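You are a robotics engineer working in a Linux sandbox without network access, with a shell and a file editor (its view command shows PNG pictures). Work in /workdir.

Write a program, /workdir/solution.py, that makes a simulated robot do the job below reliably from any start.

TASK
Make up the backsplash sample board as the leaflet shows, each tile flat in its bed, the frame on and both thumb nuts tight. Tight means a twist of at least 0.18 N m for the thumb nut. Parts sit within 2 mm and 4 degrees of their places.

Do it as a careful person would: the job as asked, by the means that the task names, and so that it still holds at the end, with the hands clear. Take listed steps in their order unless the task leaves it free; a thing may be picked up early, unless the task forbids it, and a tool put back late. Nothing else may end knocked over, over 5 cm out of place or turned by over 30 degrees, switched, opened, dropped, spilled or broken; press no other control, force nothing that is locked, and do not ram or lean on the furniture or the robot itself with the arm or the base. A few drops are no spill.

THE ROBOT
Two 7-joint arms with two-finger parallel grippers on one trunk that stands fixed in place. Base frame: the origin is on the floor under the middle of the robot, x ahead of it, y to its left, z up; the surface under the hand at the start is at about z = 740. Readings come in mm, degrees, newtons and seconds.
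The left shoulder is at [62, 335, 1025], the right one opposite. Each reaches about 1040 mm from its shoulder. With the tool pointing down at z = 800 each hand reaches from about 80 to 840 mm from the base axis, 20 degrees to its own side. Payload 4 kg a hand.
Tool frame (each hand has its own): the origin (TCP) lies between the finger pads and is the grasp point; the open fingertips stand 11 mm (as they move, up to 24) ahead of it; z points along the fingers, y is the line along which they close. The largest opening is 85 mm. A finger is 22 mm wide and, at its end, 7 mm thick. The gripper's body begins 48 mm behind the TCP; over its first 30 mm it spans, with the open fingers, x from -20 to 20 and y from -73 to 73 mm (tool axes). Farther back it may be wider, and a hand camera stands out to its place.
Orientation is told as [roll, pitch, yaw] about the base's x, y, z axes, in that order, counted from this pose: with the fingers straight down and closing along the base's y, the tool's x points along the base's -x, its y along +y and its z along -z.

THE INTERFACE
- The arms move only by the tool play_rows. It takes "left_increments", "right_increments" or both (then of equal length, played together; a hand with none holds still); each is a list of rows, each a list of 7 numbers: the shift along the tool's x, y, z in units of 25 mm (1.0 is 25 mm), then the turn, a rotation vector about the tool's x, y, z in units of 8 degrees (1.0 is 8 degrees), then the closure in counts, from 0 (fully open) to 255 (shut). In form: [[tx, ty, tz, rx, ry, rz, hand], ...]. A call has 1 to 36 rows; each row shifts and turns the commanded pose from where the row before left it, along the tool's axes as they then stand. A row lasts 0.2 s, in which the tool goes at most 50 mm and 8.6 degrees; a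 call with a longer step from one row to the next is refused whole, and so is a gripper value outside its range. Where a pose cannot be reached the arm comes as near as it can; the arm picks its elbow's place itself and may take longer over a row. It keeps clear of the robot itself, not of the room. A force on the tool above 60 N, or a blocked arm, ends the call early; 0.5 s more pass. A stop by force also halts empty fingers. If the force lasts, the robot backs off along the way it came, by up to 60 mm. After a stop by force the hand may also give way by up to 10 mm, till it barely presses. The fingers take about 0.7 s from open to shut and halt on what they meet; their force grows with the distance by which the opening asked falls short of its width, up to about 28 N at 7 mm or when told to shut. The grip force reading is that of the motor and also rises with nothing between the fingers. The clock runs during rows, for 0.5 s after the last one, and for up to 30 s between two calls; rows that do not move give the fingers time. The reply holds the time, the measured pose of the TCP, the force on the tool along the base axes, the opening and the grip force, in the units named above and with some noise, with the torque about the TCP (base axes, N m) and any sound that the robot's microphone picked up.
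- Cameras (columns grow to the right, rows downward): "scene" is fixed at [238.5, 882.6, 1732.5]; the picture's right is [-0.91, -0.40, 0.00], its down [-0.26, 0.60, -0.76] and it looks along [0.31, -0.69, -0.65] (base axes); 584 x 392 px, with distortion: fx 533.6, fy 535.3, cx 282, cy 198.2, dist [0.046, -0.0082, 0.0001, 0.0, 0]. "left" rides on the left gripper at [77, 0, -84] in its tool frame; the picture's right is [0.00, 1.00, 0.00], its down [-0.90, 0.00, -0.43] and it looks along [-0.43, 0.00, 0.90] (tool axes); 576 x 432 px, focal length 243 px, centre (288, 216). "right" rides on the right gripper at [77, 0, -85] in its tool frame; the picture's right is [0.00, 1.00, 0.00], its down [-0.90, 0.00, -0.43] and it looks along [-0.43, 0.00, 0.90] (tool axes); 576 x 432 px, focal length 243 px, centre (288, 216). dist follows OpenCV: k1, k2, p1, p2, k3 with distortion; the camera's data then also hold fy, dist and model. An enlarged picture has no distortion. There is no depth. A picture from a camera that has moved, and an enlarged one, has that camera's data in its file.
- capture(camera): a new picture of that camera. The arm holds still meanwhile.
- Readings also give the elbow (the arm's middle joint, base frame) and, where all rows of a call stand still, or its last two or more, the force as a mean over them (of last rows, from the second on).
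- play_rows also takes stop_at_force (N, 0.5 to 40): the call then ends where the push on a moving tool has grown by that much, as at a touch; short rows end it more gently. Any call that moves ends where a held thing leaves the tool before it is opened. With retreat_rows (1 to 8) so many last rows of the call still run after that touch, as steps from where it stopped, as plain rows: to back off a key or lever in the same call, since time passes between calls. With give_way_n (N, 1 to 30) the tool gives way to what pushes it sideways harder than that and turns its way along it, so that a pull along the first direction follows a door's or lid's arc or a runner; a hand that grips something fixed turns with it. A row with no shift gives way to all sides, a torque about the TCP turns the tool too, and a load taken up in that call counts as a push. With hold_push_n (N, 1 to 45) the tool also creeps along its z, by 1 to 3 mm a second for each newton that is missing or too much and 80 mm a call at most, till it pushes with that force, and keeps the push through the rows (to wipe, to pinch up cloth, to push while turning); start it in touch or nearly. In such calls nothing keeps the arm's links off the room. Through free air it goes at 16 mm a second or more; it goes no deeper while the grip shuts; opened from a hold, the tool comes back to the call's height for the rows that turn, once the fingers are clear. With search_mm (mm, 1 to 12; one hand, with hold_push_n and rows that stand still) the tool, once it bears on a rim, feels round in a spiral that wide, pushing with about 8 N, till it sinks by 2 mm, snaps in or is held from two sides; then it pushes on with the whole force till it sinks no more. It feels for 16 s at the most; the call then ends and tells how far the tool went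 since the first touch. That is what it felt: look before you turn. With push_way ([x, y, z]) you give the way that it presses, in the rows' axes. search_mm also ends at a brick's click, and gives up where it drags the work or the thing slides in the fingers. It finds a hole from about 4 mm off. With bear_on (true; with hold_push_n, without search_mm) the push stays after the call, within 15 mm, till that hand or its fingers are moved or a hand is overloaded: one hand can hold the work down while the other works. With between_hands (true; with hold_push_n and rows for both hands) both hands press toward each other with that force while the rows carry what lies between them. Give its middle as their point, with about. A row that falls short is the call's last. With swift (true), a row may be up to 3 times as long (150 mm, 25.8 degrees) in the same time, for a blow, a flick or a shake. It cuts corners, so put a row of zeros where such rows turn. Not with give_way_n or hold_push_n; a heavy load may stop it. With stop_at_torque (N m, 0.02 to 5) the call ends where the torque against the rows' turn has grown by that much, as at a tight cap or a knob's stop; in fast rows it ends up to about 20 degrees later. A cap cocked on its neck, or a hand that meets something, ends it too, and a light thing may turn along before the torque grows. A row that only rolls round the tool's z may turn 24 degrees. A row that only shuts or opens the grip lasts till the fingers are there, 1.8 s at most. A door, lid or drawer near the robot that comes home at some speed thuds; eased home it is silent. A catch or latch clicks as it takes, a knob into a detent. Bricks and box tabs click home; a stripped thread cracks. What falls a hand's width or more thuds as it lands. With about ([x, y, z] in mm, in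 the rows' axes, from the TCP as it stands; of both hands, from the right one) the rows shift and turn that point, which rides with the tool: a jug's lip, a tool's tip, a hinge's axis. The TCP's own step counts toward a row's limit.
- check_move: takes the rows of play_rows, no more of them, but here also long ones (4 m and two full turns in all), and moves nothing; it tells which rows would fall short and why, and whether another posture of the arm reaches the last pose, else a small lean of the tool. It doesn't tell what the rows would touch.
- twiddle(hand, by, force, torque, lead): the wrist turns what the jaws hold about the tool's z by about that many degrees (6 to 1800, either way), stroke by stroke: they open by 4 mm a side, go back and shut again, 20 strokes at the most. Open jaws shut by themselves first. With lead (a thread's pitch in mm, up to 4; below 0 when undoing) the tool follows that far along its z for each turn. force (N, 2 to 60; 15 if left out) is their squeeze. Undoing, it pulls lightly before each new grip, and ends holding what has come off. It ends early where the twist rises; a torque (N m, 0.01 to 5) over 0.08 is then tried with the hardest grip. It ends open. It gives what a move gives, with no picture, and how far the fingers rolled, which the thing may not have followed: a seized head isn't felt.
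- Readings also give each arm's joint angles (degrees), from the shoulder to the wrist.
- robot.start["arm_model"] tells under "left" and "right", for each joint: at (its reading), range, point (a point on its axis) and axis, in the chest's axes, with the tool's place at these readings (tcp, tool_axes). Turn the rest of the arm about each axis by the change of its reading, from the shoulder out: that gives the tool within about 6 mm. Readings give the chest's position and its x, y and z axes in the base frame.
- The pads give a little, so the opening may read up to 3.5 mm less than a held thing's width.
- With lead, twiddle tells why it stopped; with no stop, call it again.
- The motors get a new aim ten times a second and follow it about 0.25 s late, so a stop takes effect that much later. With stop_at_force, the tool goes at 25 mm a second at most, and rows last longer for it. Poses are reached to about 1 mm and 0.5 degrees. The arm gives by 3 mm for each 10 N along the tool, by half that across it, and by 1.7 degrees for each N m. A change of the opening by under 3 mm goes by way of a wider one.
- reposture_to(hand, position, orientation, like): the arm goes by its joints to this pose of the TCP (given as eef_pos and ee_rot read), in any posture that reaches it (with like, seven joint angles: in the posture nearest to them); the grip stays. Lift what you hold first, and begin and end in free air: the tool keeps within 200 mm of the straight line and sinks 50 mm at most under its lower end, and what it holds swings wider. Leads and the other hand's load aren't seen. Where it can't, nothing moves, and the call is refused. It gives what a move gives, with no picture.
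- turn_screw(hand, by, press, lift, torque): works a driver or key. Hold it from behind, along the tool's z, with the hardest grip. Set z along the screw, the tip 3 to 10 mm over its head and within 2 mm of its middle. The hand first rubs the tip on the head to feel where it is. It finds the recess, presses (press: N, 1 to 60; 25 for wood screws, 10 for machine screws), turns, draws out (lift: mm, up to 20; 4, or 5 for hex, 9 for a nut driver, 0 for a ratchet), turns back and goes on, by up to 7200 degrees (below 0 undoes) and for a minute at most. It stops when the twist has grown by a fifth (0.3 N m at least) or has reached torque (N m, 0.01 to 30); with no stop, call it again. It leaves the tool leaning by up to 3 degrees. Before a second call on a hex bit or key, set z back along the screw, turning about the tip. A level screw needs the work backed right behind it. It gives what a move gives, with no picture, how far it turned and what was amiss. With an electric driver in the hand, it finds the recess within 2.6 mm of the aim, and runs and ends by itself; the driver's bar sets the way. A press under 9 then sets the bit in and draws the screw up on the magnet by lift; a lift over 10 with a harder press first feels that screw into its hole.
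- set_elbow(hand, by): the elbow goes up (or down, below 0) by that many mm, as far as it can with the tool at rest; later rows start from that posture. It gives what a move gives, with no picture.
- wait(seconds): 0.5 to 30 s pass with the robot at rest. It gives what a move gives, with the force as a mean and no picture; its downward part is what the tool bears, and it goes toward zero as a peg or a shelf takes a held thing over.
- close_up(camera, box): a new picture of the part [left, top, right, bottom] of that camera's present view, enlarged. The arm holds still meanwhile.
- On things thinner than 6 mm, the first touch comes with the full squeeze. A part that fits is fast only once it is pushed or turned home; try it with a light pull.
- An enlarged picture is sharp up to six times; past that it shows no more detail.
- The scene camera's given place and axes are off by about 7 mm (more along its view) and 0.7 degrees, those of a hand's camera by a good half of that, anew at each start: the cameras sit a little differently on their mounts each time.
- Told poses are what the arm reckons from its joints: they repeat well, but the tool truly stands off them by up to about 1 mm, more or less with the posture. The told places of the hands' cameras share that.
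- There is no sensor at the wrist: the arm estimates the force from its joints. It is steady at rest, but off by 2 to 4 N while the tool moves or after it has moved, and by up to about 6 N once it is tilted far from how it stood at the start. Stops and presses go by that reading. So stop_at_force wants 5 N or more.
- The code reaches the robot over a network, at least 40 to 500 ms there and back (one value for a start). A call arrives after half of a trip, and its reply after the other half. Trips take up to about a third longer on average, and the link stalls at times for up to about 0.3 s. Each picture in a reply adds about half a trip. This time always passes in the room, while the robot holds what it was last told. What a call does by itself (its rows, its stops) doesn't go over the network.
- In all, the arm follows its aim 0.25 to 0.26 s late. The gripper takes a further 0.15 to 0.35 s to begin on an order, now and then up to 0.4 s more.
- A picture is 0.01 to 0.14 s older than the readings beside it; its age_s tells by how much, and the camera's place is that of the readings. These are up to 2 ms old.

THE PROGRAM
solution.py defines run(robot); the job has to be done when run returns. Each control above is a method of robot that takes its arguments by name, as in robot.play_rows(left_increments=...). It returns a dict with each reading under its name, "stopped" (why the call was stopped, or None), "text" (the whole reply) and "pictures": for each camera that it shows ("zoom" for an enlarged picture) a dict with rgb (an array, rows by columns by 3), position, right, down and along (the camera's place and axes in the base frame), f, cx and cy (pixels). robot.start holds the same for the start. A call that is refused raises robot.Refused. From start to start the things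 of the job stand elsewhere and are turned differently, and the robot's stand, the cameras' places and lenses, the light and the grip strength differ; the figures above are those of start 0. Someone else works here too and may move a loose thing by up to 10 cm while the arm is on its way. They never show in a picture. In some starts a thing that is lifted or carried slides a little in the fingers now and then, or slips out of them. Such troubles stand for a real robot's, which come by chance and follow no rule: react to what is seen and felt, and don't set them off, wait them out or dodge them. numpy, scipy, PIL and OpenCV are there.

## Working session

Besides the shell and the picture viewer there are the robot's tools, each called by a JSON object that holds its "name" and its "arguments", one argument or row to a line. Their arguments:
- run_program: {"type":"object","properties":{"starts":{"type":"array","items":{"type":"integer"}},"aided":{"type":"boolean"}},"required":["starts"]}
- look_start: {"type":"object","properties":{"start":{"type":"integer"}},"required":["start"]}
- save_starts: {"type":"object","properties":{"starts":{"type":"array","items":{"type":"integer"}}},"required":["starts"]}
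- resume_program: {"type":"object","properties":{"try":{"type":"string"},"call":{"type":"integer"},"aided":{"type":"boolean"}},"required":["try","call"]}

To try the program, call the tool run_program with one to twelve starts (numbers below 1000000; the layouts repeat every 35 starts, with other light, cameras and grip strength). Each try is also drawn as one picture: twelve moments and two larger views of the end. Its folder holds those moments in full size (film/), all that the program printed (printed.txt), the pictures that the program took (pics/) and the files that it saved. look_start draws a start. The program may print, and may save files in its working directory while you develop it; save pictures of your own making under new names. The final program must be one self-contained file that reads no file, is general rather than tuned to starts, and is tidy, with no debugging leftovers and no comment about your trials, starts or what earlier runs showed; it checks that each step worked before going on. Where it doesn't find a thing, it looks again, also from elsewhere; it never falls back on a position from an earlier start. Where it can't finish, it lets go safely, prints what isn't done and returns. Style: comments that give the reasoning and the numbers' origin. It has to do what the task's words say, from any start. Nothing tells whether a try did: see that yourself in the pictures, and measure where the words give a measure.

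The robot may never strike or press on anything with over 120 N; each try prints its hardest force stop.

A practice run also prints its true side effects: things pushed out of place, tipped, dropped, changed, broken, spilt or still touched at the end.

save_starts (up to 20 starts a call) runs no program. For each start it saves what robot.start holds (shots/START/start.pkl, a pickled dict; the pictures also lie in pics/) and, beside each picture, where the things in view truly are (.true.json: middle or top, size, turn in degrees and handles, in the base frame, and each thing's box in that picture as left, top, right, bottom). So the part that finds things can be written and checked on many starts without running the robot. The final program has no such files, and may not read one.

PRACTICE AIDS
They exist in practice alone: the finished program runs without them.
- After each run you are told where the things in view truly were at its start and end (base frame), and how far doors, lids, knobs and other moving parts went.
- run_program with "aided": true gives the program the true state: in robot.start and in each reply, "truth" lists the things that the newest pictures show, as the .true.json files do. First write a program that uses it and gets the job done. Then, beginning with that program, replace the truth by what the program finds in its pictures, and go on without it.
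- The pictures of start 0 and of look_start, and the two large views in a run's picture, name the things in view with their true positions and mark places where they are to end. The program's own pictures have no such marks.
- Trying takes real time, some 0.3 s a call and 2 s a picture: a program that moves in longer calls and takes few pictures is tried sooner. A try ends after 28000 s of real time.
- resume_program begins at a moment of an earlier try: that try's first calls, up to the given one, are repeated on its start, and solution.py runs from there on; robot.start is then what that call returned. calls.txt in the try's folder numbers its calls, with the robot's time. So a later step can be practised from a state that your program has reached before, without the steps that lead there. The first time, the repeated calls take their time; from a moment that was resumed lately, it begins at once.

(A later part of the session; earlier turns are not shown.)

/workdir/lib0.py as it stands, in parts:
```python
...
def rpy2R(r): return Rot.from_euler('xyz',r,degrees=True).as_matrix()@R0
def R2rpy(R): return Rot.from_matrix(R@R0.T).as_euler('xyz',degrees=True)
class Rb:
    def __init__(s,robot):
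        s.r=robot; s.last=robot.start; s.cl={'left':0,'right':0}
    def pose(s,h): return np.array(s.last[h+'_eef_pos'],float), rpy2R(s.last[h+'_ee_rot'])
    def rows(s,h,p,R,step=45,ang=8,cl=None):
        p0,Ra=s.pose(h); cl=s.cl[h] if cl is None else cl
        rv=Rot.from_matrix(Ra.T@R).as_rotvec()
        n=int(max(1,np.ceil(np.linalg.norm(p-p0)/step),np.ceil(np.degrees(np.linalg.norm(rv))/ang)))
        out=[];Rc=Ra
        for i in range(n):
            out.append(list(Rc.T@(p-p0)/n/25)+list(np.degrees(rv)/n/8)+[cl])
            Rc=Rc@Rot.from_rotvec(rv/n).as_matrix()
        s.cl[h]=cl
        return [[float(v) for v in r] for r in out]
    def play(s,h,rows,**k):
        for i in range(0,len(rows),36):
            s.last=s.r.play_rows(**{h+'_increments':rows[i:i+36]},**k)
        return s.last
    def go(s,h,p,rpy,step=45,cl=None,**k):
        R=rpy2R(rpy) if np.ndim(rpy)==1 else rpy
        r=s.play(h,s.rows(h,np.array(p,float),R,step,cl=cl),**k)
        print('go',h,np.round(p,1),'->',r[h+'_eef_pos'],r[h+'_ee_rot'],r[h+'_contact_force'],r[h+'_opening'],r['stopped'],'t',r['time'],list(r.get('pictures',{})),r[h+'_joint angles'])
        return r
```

View /workdir/runs/004_start6/pics/001_zoom.png

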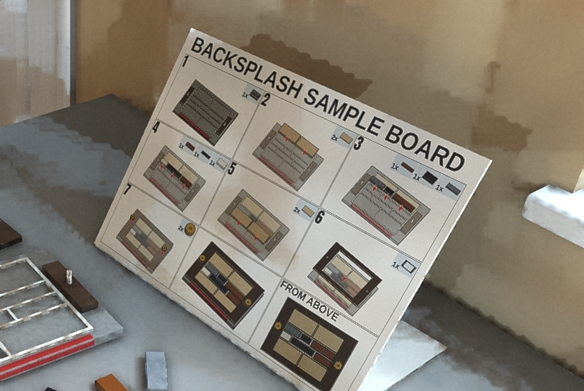

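View /workdir/runs/004_start6/pics/004_left.png

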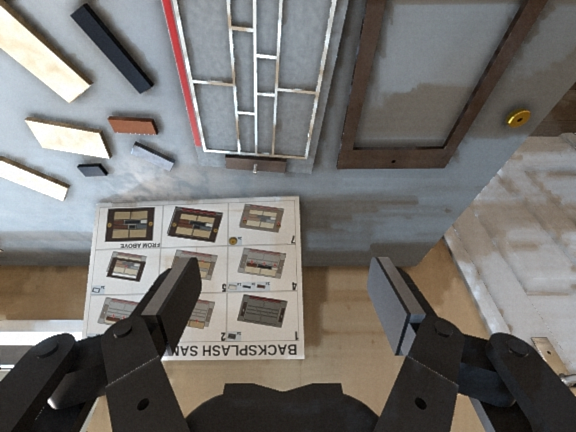

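View /workdir/runs/004_start6/film.png

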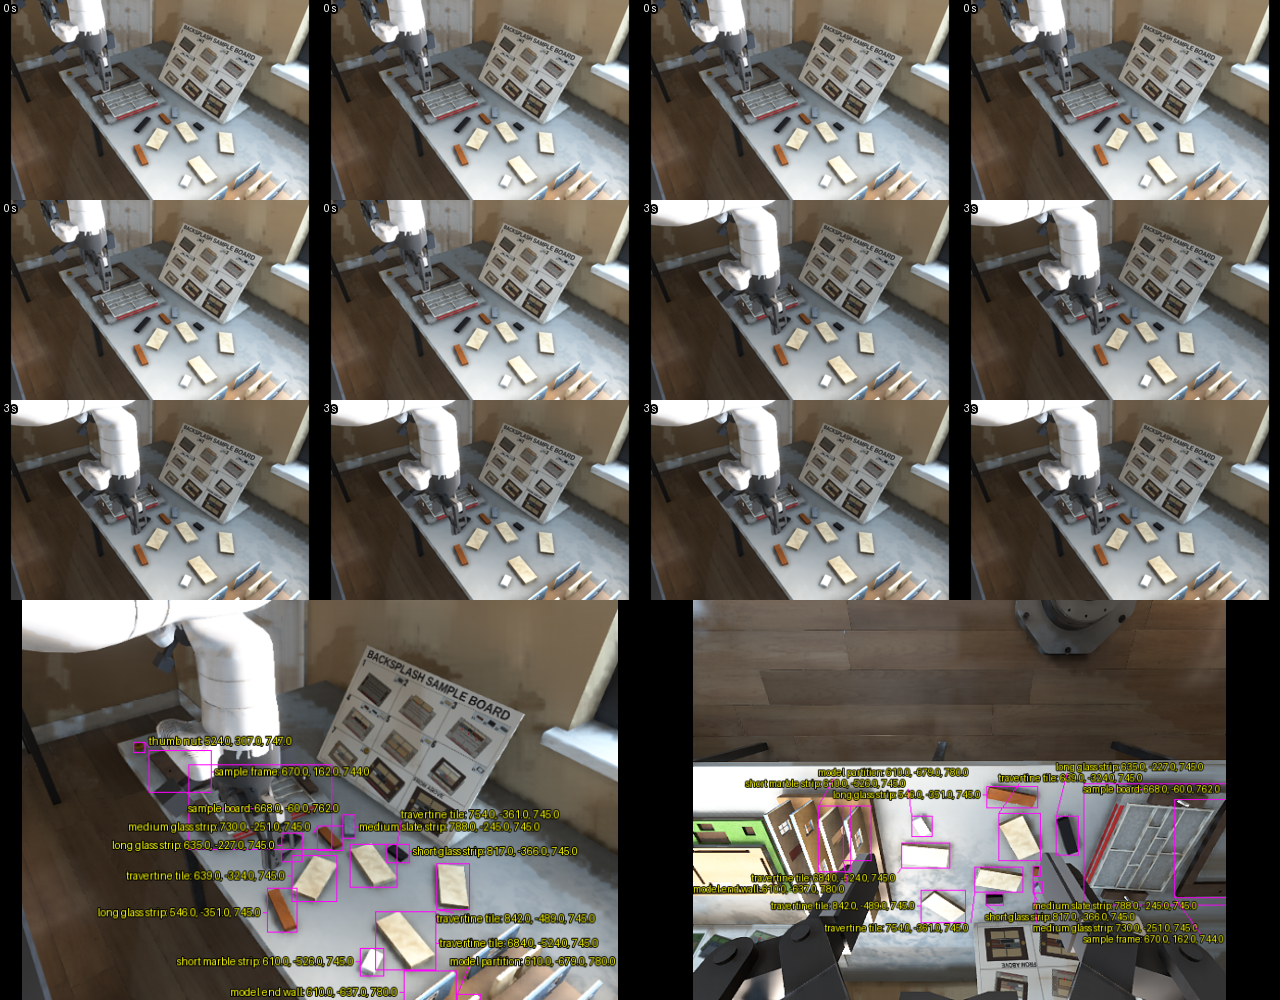

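```bash
cd /workdir; cat >> lib0.py <<'E'
def ray(c,u,v):
    d=np.array(c['along'])+np.array(c['right'])*(u-c['cx'])/c['f']+np.array(c['down'])*(v-c['cy'])/c['f']
    return d
def onz(c,u,v,z):
    d=ray(c,u,v);p=np.array(c['position']);return p+d*(z-p[2])/d[2]
def proj(c,P):
    d=np.asarray(P,float)-np.array(c['position']);z=d@np.array(c['along'])
    return np.stack([c['cx']+c['f']*(d@np.array(c['right']))/z,c['cy']+c['f']*(d@np.array(c['down']))/z],-1)
def zoom(robot,h,c,P,k):
    u,v=proj(c,P);w=576/k/2;hh=432/k/2
    u=min(max(u,w),576-w);v=min(max(v,hh),432-hh)
    return robot.close_up(camera=h,box=[int(u-w),int(v-hh),int(u+w),int(v+hh)])
E
python3 -c "
from lib0 import *
import json
c=json.load(open('runs/004_start6/pics/004_left.json'))
for u,v in [(95,203),(300,197)]: print(onz(c,u,v,740))
p=np.array(c['position']); print(p)
for u,v in [(303,358),(83,360)]:
    d=ray(c,u,v)
    for x in [950,1000,1020,1050]: print(p+d*(x-p[0])/d[0])
"
```

```text
[ 906.68054359 -424.01364647  740.        ]
[887.87607562   4.23035107 740.        ]
[ 533.8  -19.8 1085.2]
[ 950.            2.81701637 1015.89085866]
[1000.            5.53410146 1007.56443611]
[1020.            6.6209355  1004.23386709]
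[1050.            8.25118656  999.23801356]
[ 950.         -325.87582389 1019.02472045]
[1000.         -362.64610547 1011.07478297]
[1020.         -377.3542181  1007.89480798]
[1050.         -399.41638705 1003.1248455 ]
```

```bash
cd /workdir; cat lib0.py > solution.py; cat >> solution.py <<'E'
def camgo(b,h,cam,rpy):
    R=rpy2R(rpy); return b.go(h,np.array(cam)-R@[77,0,-85],rpy)
def run(robot):
    b=Rb(robot)
    b.go('left',[450,300,1050],[0,0,0])
    camgo(b,'right',[700,-210,1020],[0,-55,0])
    c=robot.capture(camera='right')['pictures']['right']
    A=np.array([888,4,740.]);B=np.array([907,-424,740.]);T=np.array([1050,8,1000.])
    for j in range(3):
        for i in range(3):
            P=A+(B-A)*(0.17+0.33*i)+(T-A)*(0.73-0.29*j)
            zoom(robot,'right',c,P,4)
    b.go('right',[500,-350,1050],[0,0,0])
    camgo(b,'left',[668,-60,1000],[0,25.5,0])
    c=robot.capture(camera='left')['pictures']['left']
    zoom(robot,'left',c,[668,-60,760],1.4)
    for x in (-100,0,100):
        for y in (-50,50):
            zoom(robot,'left',c,[668+x,-60+y,760],3.5)
    camgo(b,'left',[450,-60,900],[0,-15,0])
    c=robot.capture(camera='left')['pictures']['left']
    zoom(robot,'left',c,[560,-50,760],3)
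    b.go('left',[600,-60,1000],[0,0,0])
    camgo(b,'left',[670,162,1000],[0,25.5,0])
    c=robot.capture(camera='left')['pictures']['left']
    zoom(robot,'left',c,[670,162,745],1.4)
    camgo(b,'left',[620,319,880],[0,0,0])
    c=robot.capture(camera='left')['pictures']['left']
    zoom(robot,'left',c,[712,319,747],6)
E
```

```text
(no output)
```

{"name": "run_program", "arguments": {
  "starts": [6],
  "aided": true
}}

```text
start 6: the program ran to its end; ended at 29 s after 32 calls; force stops 0; side effects: none; picture: runs/005_start6/film.png
truly, at the start (base frame, mm): sample board middle [668.0, -60.0, 762.0], turned -5.0 degrees; travertine tile middle [639.0, -324.0, 745.0], turned 29.0 degrees; travertine tile middle [684.0, -524.0, 745.0], turned -97.0 degrees; medium slate strip middle [788.0, -245.0, 745.0], turned -126.0 degrees; short glass strip middle [817.0, -366.0, 745.0], turned 93.0 degrees; long glass strip middle [546.0, -351.0, 745.0], turned -102.0 degrees; short marble strip middle [610.0, -526.0, 745.0], turned -155.0 degrees; long glass strip middle [635.0, -227.0, 745.0], turned -155.0 degrees; medium glass strip middle [730.0, -251.0, 745.0], turned 87.0 degrees; travertine tile middle [754.0, -361.0, 745.0], turned -102.0 degrees; travertine tile middle [842.0, -489.0, 745.0], turned -134.0 degrees; sample frame middle [670.0, 162.0, 744.0], turned 1.0 degrees; thumb nut middle [524.0, 307.0, 747.0], turned 161.0 degrees; thumb nut middle [712.0, 319.0, 747.0], turned 131.0 degrees
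truly, at the end (base frame, mm): sample board middle [668.0, -60.0, 762.0], turned -5.0 degrees; travertine tile middle [639.0, -324.0, 745.0], turned 29.0 degrees; travertine tile middle [684.0, -524.0, 745.0], turned -97.0 degrees; medium slate strip middle [788.0, -245.0, 745.0], turned -126.0 degrees; short glass strip middle [817.0, -366.0, 745.0], turned 93.0 degrees; long glass strip middle [546.0, -351.0, 745.0], turned -102.0 degrees; short marble strip middle [610.0, -526.0, 745.0], turned -155.0 degrees; long glass strip middle [635.0, -227.0, 745.0], turned -155.0 degrees; medium glass strip middle [730.0, -251.0, 745.0], turned 87.0 degrees; travertine tile middle [754.0, -361.0, 745.0], turned -102.0 degrees; travertine tile middle [842.0, -489.0, 745.0], turned -134.0 degrees; sample frame middle [670.0, 162.0, 744.0], turned 1.0 degrees; thumb nut middle [524.0, 307.0, 747.0], turned 161.0 degrees; thumb nut middle [712.0, 319.0, 747.0], turned 131.0 degrees; model end wall middle [610.0, -637.0, 780.0], turned 0.0 degrees; model partition middle [610.0, -679.0, 780.0], turned 0.0 degrees
go left [ 450  300 1050] -> [450.2, 300.5, 1049.5] [-0.3, 0.0, 0.0] [-0.4, 1.1, 0.5] 85.3 None t 1.8 [] [-5.1, 12.4, -11.3, 92.1, 2.2, 75.8, 173.6]
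go right [ 813.8 -210.  1034.3] -> [813.5, -210.0, 1034.3] [-0.2, -54.9, 0.4] [-4.1, 3.0, 1.4] 85.3 None t 4.1 [] [-11.6, 43.0, -44.8, 83.6, 93.6, 35.0, 98.9]
go right [ 500 -350 1050] -> [499.8, -348.7, 1049.7] [0.1, -0.5, -0.1] [-1.3, 0.6, 1.2] 85.3 None t 7.5 [] [-45.5, 40.0, -82.0, 82.4, 39.6, 90.2, 146.4]
go left [700.9 -60.  890.1] -> [617.3, 59.3, 942.2] [-0.3, 16.8, -0.1] [0.4, 0.9, -1.2] 85.3 None t 10.3 [] [21.8, 69.4, -11.0, 9.2, 2.8, 116.8, 153.9]
go left [546.4 -60.  837.8] -> [546.7, -58.7, 837.3] [0.0, -14.8, -0.1] [0.2, 0.9, -0.5] 85.3 None t 14.2 [] [39.1, 46.8, -8.1, 78.1, 22.5, 46.7, 121.7]
go left [ 600  -60 1000] -> [599.7, -60.8, 1000.2] [-0.1, 0.0, 0.0] [-0.4, 1.5, -1.5] 85.3 None t 16.1 [] [34.2, 58.8, -10.3, 19.4, 9.0, 102.0, 142.3]
go left [702.9 162.  890.1] -> [646.6, 40.3, 948.8] [-0.6, 9.4, -0.2] [0.4, 1.6, -0.8] 85.3 None t 25.1 [] [25.3, 73.1, -136.9, 1.9, 131.2, 116.3, 151.4]
go left [697. 319. 795.] -> [694.4, 318.3, 792.5] [-0.6, 0.2, 0.2] [-0.7, 0.9, -1.4] 85.3 None t 29.0 [] [-22.7, 85.2, -93.2, 57.9, 87.0, 95.1, 144.3]
```

```bash
cd /workdir; ls runs/005_start6/pics/*.png; cat > sheet.py <<'E'
import sys,cv2,numpy as np
# sheet.py out cols rot files...
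out,cols,rot=sys.argv[1],int(sys.argv[2]),int(sys.argv[3])
ims=[]
for f in sys.argv[4:]:
    im=cv2.resize(cv2.imread(f),(576,432))
    if rot: im=im[::-1,::-1].copy()
    cv2.putText(im,f.split('/')[-1][:-4],(3,14),0,0.5,(0,255,255),1)
    ims.append(im)
while len(ims)%cols: ims.append(ims[0]*0)
cv2.imwrite(out,np.vstack([np.hstack(ims[i:i+cols]) for i in range(0,len(ims),cols)]))
E
cd runs/005_start6/pics; python3 /workdir/sheet.py /workdir/pics/s.png 3 1 $(ls 0*_zoom.png | head -9)
```

```text
runs/005_start6/pics/000_left.png
runs/005_start6/pics/000_right.png
runs/005_start6/pics/000_scene.png
runs/005_start6/pics/003_right.png
runs/005_start6/pics/004_zoom.png
runs/005_start6/pics/005_zoom.png
runs/005_start6/pics/006_zoom.png
runs/005_start6/pics/007_zoom.png
runs/005_start6/pics/008_zoom.png
runs/005_start6/pics/009_zoom.png
runs/005_start6/pics/010_zoom.png
runs/005_start6/pics/011_zoom.png
runs/005_start6/pics/012_zoom.png
runs/005_start6/pics/017_left.png
runs/005_start6/pics/018_zoom.png
runs/005_start6/pics/019_zoom.png
runs/005_start6/pics/020_zoom.png
runs/005_start6/pics/021_zoom.png
runs/005_start6/pics/022_zoom.png
runs/005_start6/pics/023_zoom.png
runs/005_start6/pics/024_zoom.png
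runs/005_start6/pics/026_left.png
runs/005_start6/pics/027_zoom.png
runs/005_start6/pics/032_left.png
runs/005_start6/pics/033_zoom.png
runs/005_start6/pics/035_left.png
runs/005_start6/pics/036_zoom.png
```

View /workdir/pics/s.png

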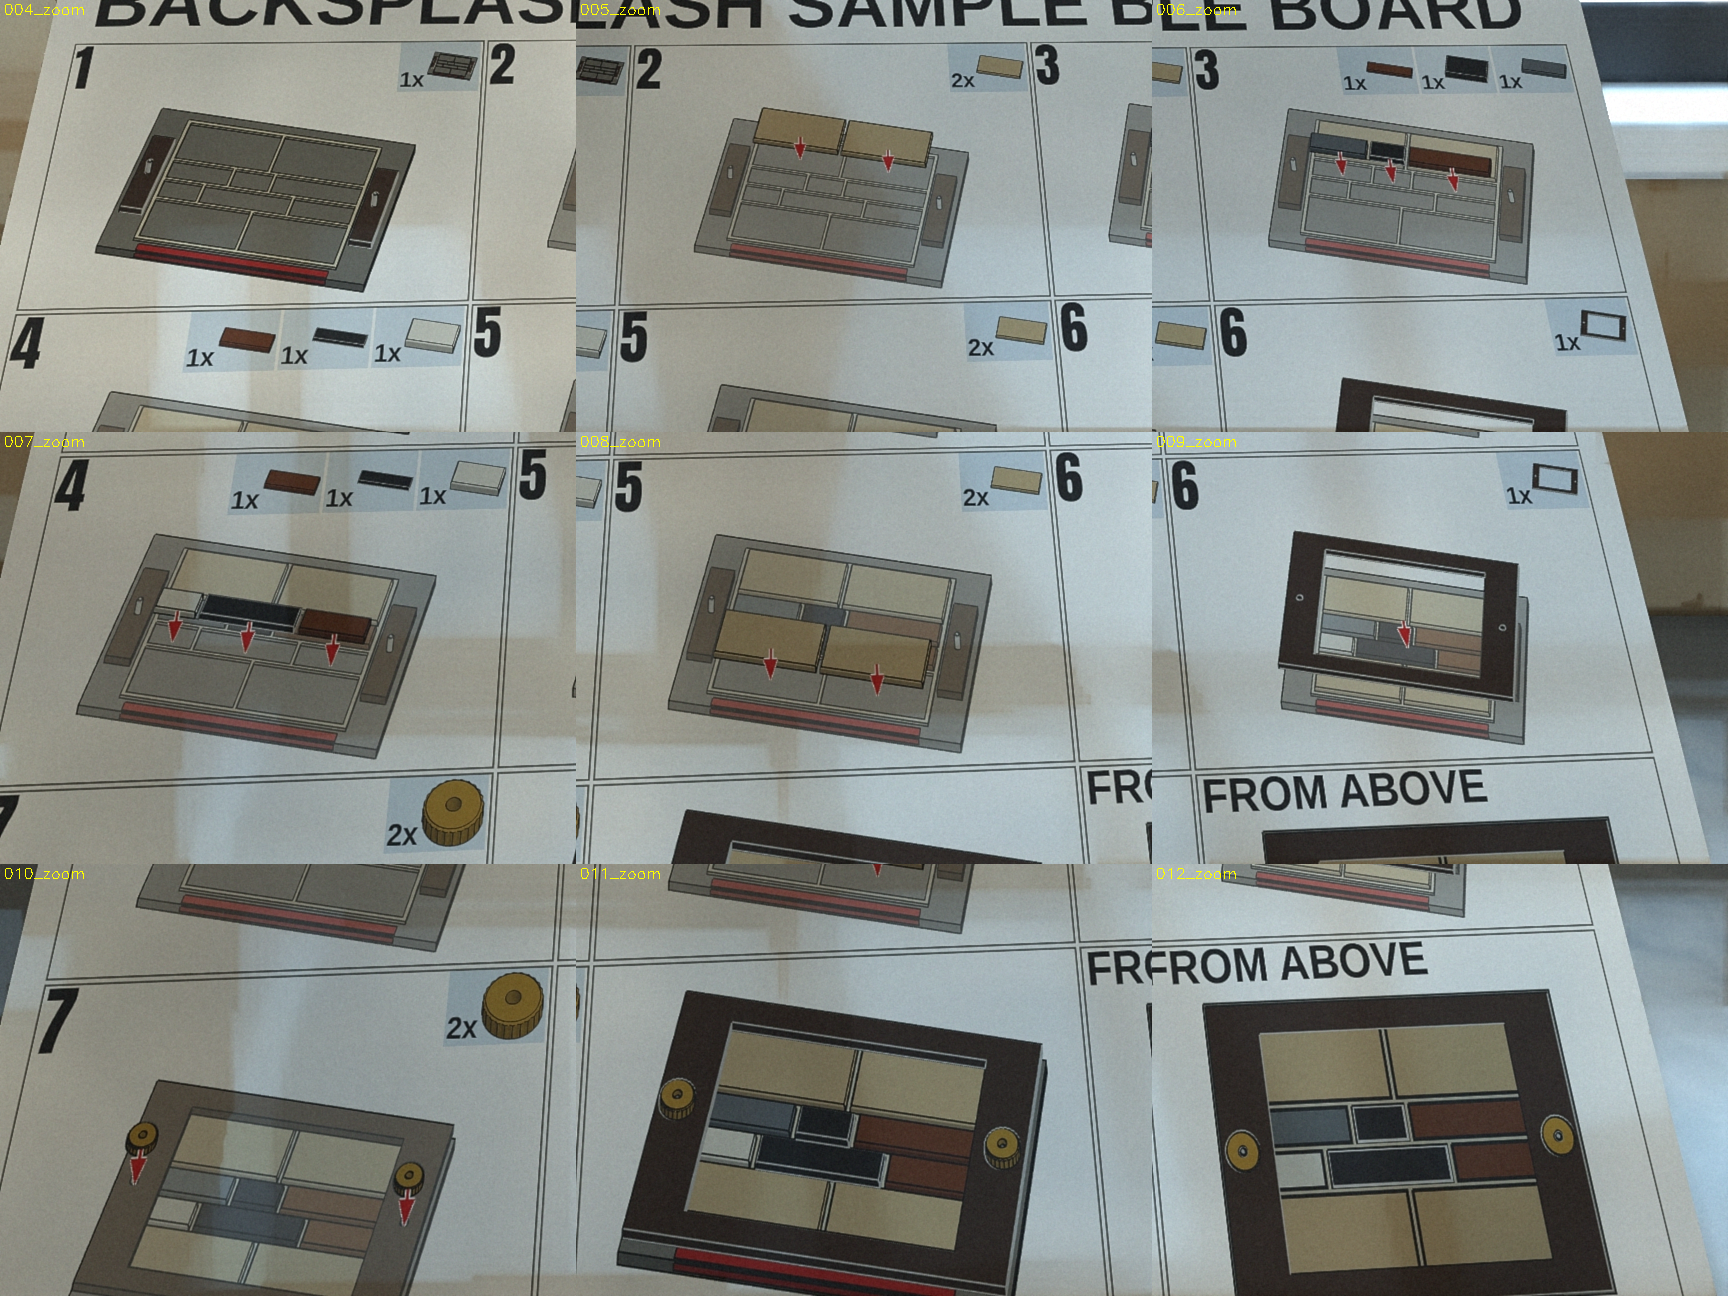

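```bash
cd /workdir/runs/005_start6/pics; python3 /workdir/sheet.py /workdir/pics/s.png 3 0 017_left.png 018_zoom.png 019_zoom.png 021_zoom.png 024_zoom.png 026_left.png 027_zoom.png 033_zoom.png 036_zoom.png; cd /workdir; python3 -c "
import json
for s in range(35):
    print(s,[t['name'][:8] for t in json.load(open(f'shots/{s}/pics/000_scene.true.json'))['things']][:11])
" | cut -c1-150 | awk '{$1="";print}' | sort | uniq -c
```

```text
     35  ['sample b', 'traverti', 'traverti', 'medium s', 'short gl', 'long gla', 'short ma', 'long gla', 'medium g', 'traverti', 'traverti']
```

View /workdir/pics/s.png

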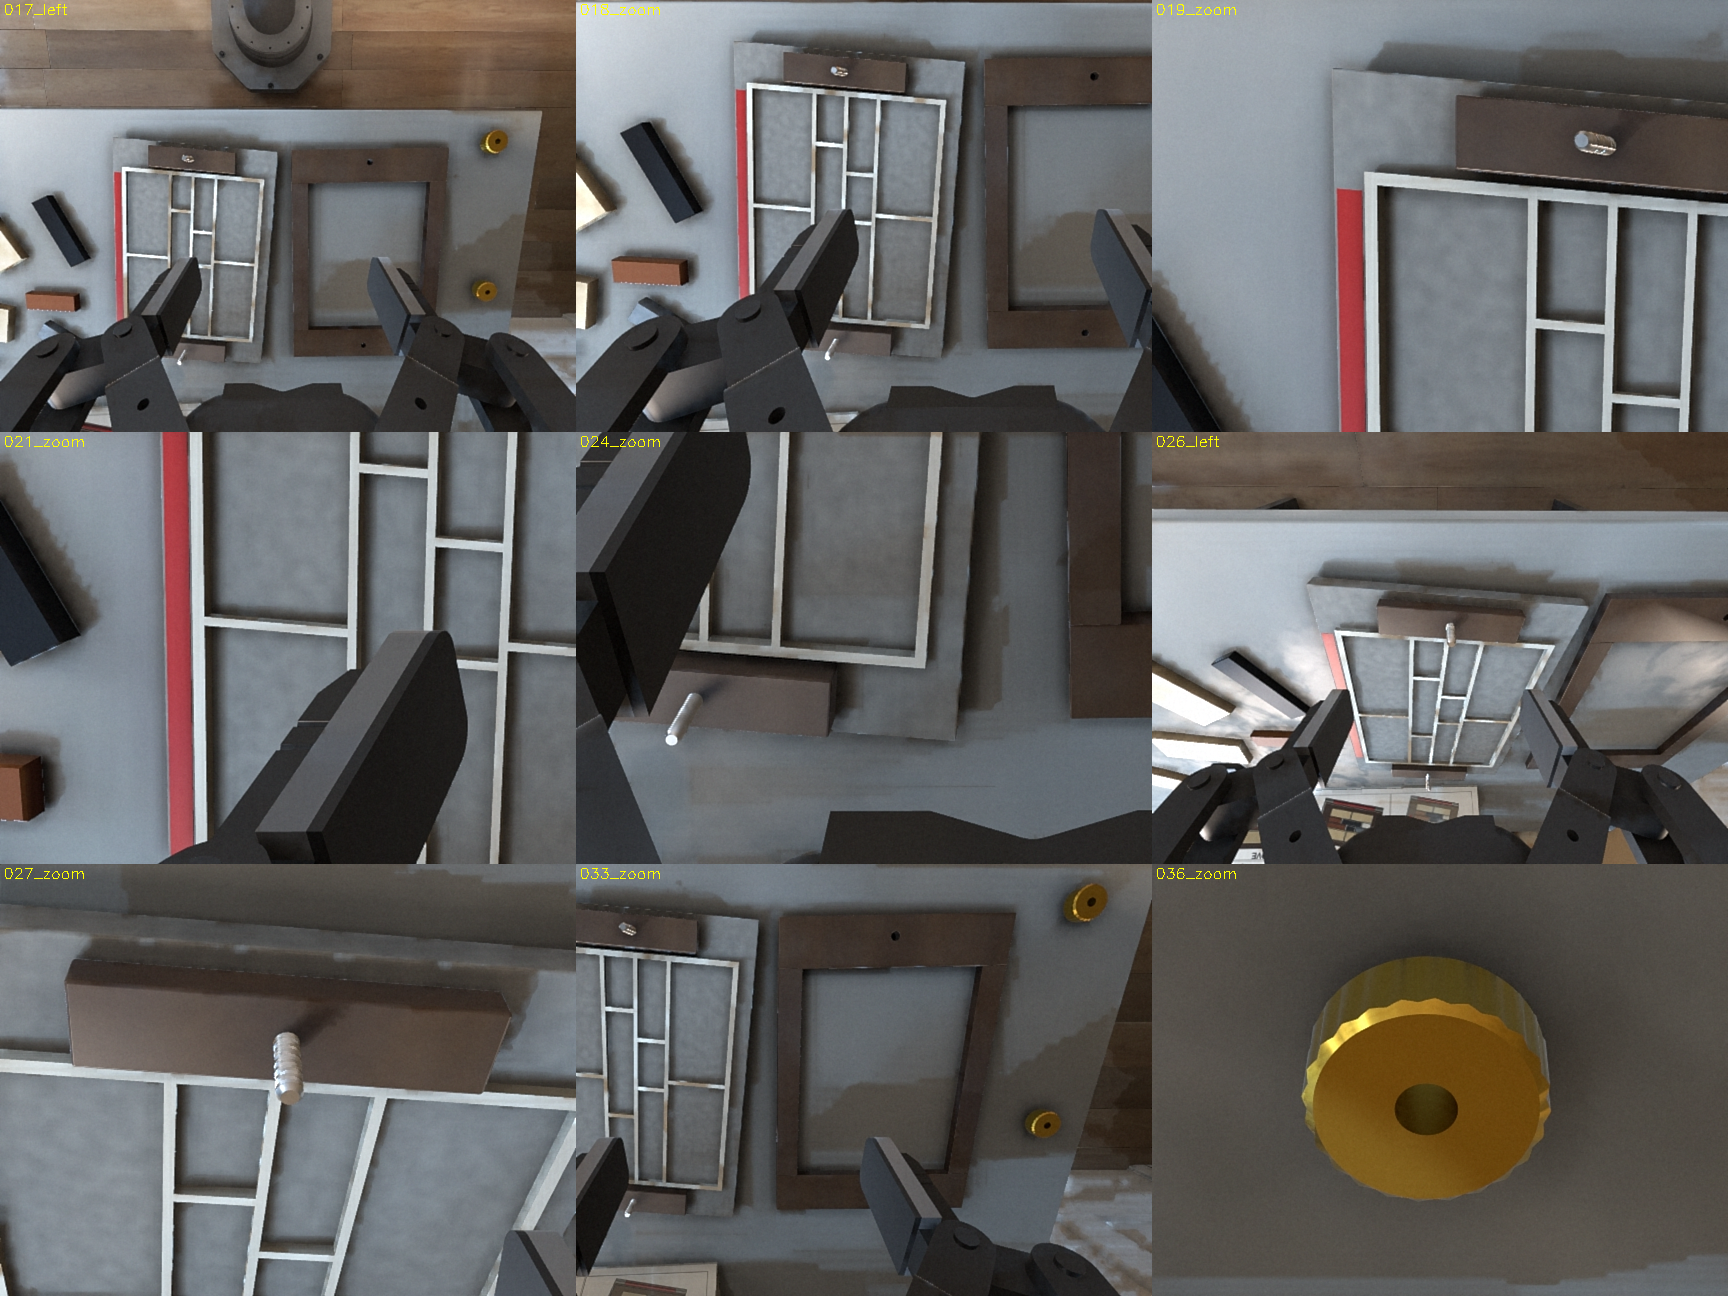

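```bash
cd /workdir; sed -i 's/^        print(.go.,h/        if s.verbose: print("go",h/; s/^class Rb:/class Rb:\n    verbose=False/' lib0.py; cat >> lib0.py <<'E'
def camgo(b,h,cam,rpy):
    R=rpy2R(rpy); return b.go(h,np.array(cam)-R@[77,0,-85],rpy)
LOG=[]
def shot(b,h,P=None,k=1,tag=''):
    R=b.pose(h)[1];p=b.pose(h)[0]
    s,c_=np.sin(np.radians(25.5)),np.cos(np.radians(25.5))
    c=dict(position=p+R@[77,0,-85],right=R@[0,1,0],down=R@[-c_,0,-s],along=R@[-s,0,c_],f=242.6,cx=288,cy=216)
    if k==1: r=b.r.capture(camera=h); pic=r['pictures'][h]
    else: r=zoom(b.r,h,c,P,k); pic=r['pictures']['zoom']
    LOG.append(dict(tag=tag,hand=h,pic=pic,last={a:v for a,v in b.last.items() if a not in('pictures','text','arm_model')},reply={a:v for a,v in r.items() if a not in('pictures','text')}))
    return pic
def dump(): pickle.dump(LOG,open('log.pkl','wb'))
E
cat lib0.py > solution.py; cat >> solution.py <<'E'
def run(robot):
    b=Rb(robot); b.verbose=True
    b.go('left',[400,350,1050],[0,0,0])
    C=np.array([641,-102,755.])
    for yaw,off,z in [(0,[0,0],900),(45,[0,0],900),(90,[0,0],880),(135,[0,0],880),(180,[0,0],900),(90,[0,0],900),(-45,[0,0],900),(-90,[0,0],880)]:
        a=np.radians(yaw); p=C+np.array([np.cos(a),np.sin(a),0])*45; p[2]=z
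        b.go('right',p,[0,0,yaw]); b.last=robot.wait(seconds=0.5)
        shot(b,'right',C,1.3,'cal')
    for P,yaw in [([641,-102,755],0),([600,-102,755],0),([641,-215,765],0),([641,-215,765],-60)]:
        a=np.radians(yaw); p=np.array(P)+np.array([np.cos(a),np.sin(a),0])*40; p[2]=805
        b.go('right',p,[0,0,yaw]); b.last=robot.wait(seconds=0.5)
        shot(b,'right',P,3,'close')
    b.go('right',[600,-300,900],[0,0,0])
    for cl in (0,100,180,255):
        b.play('right',[[0,0,0,0,0,0,cl]]); b.last=robot.wait(seconds=0.5); print(cl,b.last['right_opening'],b.last['right_gripper_force'])
        shot(b,'right',b.pose('right')[0],2,'fing')
    dump()
E
```

```text
(no output)
```

{"name": "run_program", "arguments": {
  "starts": [0],
  "aided": true
}}

```text
start 0: the program ran to its end; ended at 65 s after 50 calls; force stops 0; side effects: none; picture: runs/006_start0/film.png
truly, at the start (base frame, mm): sample board middle [641.0, -102.0, 762.0], turned -87.0 degrees; travertine tile middle [698.0, -295.0, 745.0], turned 173.0 degrees; travertine tile middle [671.0, -483.0, 745.0], turned -85.0 degrees; medium slate strip middle [673.0, -573.0, 745.0], turned 178.0 degrees; short glass strip middle [542.0, -578.0, 745.0], turned -98.0 degrees; long glass strip middle [547.0, -382.0, 745.0], turned -85.0 degrees; short marble strip middle [581.0, -486.0, 745.0], turned 8.0 degrees; long glass strip middle [595.0, -401.0, 745.0], turned -92.0 degrees; medium glass strip middle [661.0, -370.0, 745.0], turned -39.0 degrees; travertine tile middle [774.0, -409.0, 745.0], turned -172.0 degrees; travertine tile middle [897.0, -449.0, 745.0], turned -133.0 degrees; sample frame middle [675.0, 198.0, 744.0], turned 0.0 degrees; thumb nut middle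 [597.0, 327.0, 747.0], turned -180.0 degrees; thumb nut middle [896.0, 340.0, 747.0], turned -144.0 degrees; model end wall middle [610.0, -637.0, 780.0], turned 0.0 degrees; model partition middle [610.0, -679.0, 780.0], turned 0.0 degrees
truly, at the end (base frame, mm): sample board middle [641.0, -102.0, 762.0], turned -87.0 degrees; travertine tile middle [698.0, -295.0, 745.0], turned 173.0 degrees; travertine tile middle [671.0, -483.0, 745.0], turned -85.0 degrees; medium slate strip middle [673.0, -573.0, 745.0], turned 178.0 degrees; short glass strip middle [542.0, -578.0, 745.0], turned -98.0 degrees; long glass strip middle [547.0, -382.0, 745.0], turned -85.0 degrees; short marble strip middle [581.0, -486.0, 745.0], turned 8.0 degrees; long glass strip middle [595.0, -401.0, 745.0], turned -92.0 degrees; medium glass strip middle [661.0, -370.0, 745.0], turned -39.0 degrees; travertine tile middle [774.0, -409.0, 745.0], turned -172.0 degrees; travertine tile middle [897.0, -449.0, 745.0], turned -133.0 degrees; sample frame middle [675.0, 198.0, 744.0], turned 0.0 degrees; thumb nut middle [597.0, 327.0, 747.0], turned -180.0 degrees; thumb nut middle [896.0, 340.0, 747.0], turned -144.0 degrees; model end wall middle [610.0, -637.0, 780.0], turned 0.0 degrees; model end wall middle [760.0, -637.0, 780.0], turned 0.0 degrees
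go left [ 400  350 1050] -> [400.7, 350.8, 1049.9] [-0.1, -0.1, 0.0] [2.2, 1.1, 0.1] 85.1 None t 2.9 [] [-47.4, 9.5, -50.5, 99.2, 7.5, 74.8, 175.3]
go right [ 686. -102.  900.] -> [684.7, -100.8, 898.8] [-0.2, -0.1, 0.4] [1.7, -0.4, 1.5] 85.1 None t 7.1 [] [39.9, 74.5, 95.9, 42.5, -83.4, 105.2, -175.3]
go right [672.8 -70.2 900. ] -> [674.1, -71.0, 900.5] [0.0, 0.1, 44.8] [3.1, -0.3, 0.3] 85.1 None t 10.9 [] [42.2, 74.1, 95.0, 41.6, -82.8, 105.2, -134.1]
go right [641. -57. 880.] -> [640.4, -56.7, 880.5] [0.0, -0.1, 90.0] [2.8, -0.3, 2.2] 85.1 None t 14.7 [] [49.6, 73.4, 91.0, 53.9, -77.2, 100.5, -84.4]
go right [609.2 -70.2 880. ] -> [609.6, -70.0, 879.7] [-0.2, 0.0, 135.2] [3.1, -0.2, 0.5] 85.1 None t 18.6 [] [54.5, 71.4, 89.9, 64.9, -73.1, 97.6, -33.3]
go right [ 596. -102.  900.] -> [595.5, -102.2, 899.8] [-0.1, 0.0, -179.9] [3.9, 2.9, -1.2] 85.1 None t 22.4 [] [54.8, 66.6, 87.3, 70.3, -67.2, 95.4, 16.1]
go right [641. -57. 900.] -> [640.8, -56.7, 899.3] [0.2, 0.5, 90.2] [0.4, -0.7, 0.4] 85.1 None t 27.5 [] [48.7, 72.3, 91.8, 50.9, -76.6, 102.7, -85.9]
go right [ 672.8 -133.8  900. ] -> [663.5, -111.6, 899.3] [0.2, 0.0, -5.7] [1.9, 0.8, 2.1] 85.1 None t 32.8 [] [43.3, 76.6, 103.0, 51.9, -87.3, 108.3, -175.2]
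go right [ 641. -147.  880.] -> [663.5, -111.6, 899.5] [0.2, 0.0, -5.6] [1.9, -1.6, 1.7] 85.1 None t 35.6 [] [43.3, 76.6, 102.9, 51.9, -87.3, 108.3, -175.1]
go right [ 681. -102.  805.] -> [681.1, -101.6, 805.2] [-0.2, 0.2, 0.0] [2.0, -1.2, 0.5] 85.1 None t 38.8 [] [43.0, 82.8, 96.0, 51.3, -87.9, 99.2, -171.1]
go right [ 640. -102.  805.] -> [639.9, -102.9, 804.8] [0.0, -0.2, -0.1] [1.7, 1.0, 1.3] 85.1 None t 41.6 [] [49.9, 82.5, 96.1, 65.1, -85.8, 98.4, -164.1]
go right [ 681. -215.  805.] -> [680.7, -214.5, 805.0] [0.2, 0.1, 0.1] [2.0, -1.2, 0.1] 85.1 None t 44.9 [] [37.6, 82.7, 96.3, 61.9, -86.6, 99.2, -154.9]
go right [ 661.  -249.6  805. ] -> [672.9, -228.8, 805.3] [-0.1, 0.0, -23.4] [1.4, -0.2, 1.1] 85.1 None t 48.2 [] [37.8, 84.2, 99.5, 65.1, -88.6, 101.0, -175.4]
go right [ 600 -300  900] -> [599.4, -300.5, 899.9] [0.2, 0.1, -0.3] [2.2, 0.9, 0.6] 85.1 None t 51.8 [] [39.5, 69.7, 96.5, 80.8, -70.8, 99.4, -136.3]
0 85.1 0.1
100 52.4 0.1
180 25.3 0.0
255 0.0 20.8
```

```bash
cd /workdir; d=$(ls -d runs/* | tail -1); echo $d; ls $d; python3 sheet.py pics/s.png 3 0 $(ls $d/pics/*zoom.png | sed -n '1p;3p;9,20p' | head -9)
```

```text
runs/006_start0
calls.txt
film
film.png
log.pkl
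pics
printed.txt
solution.py
```

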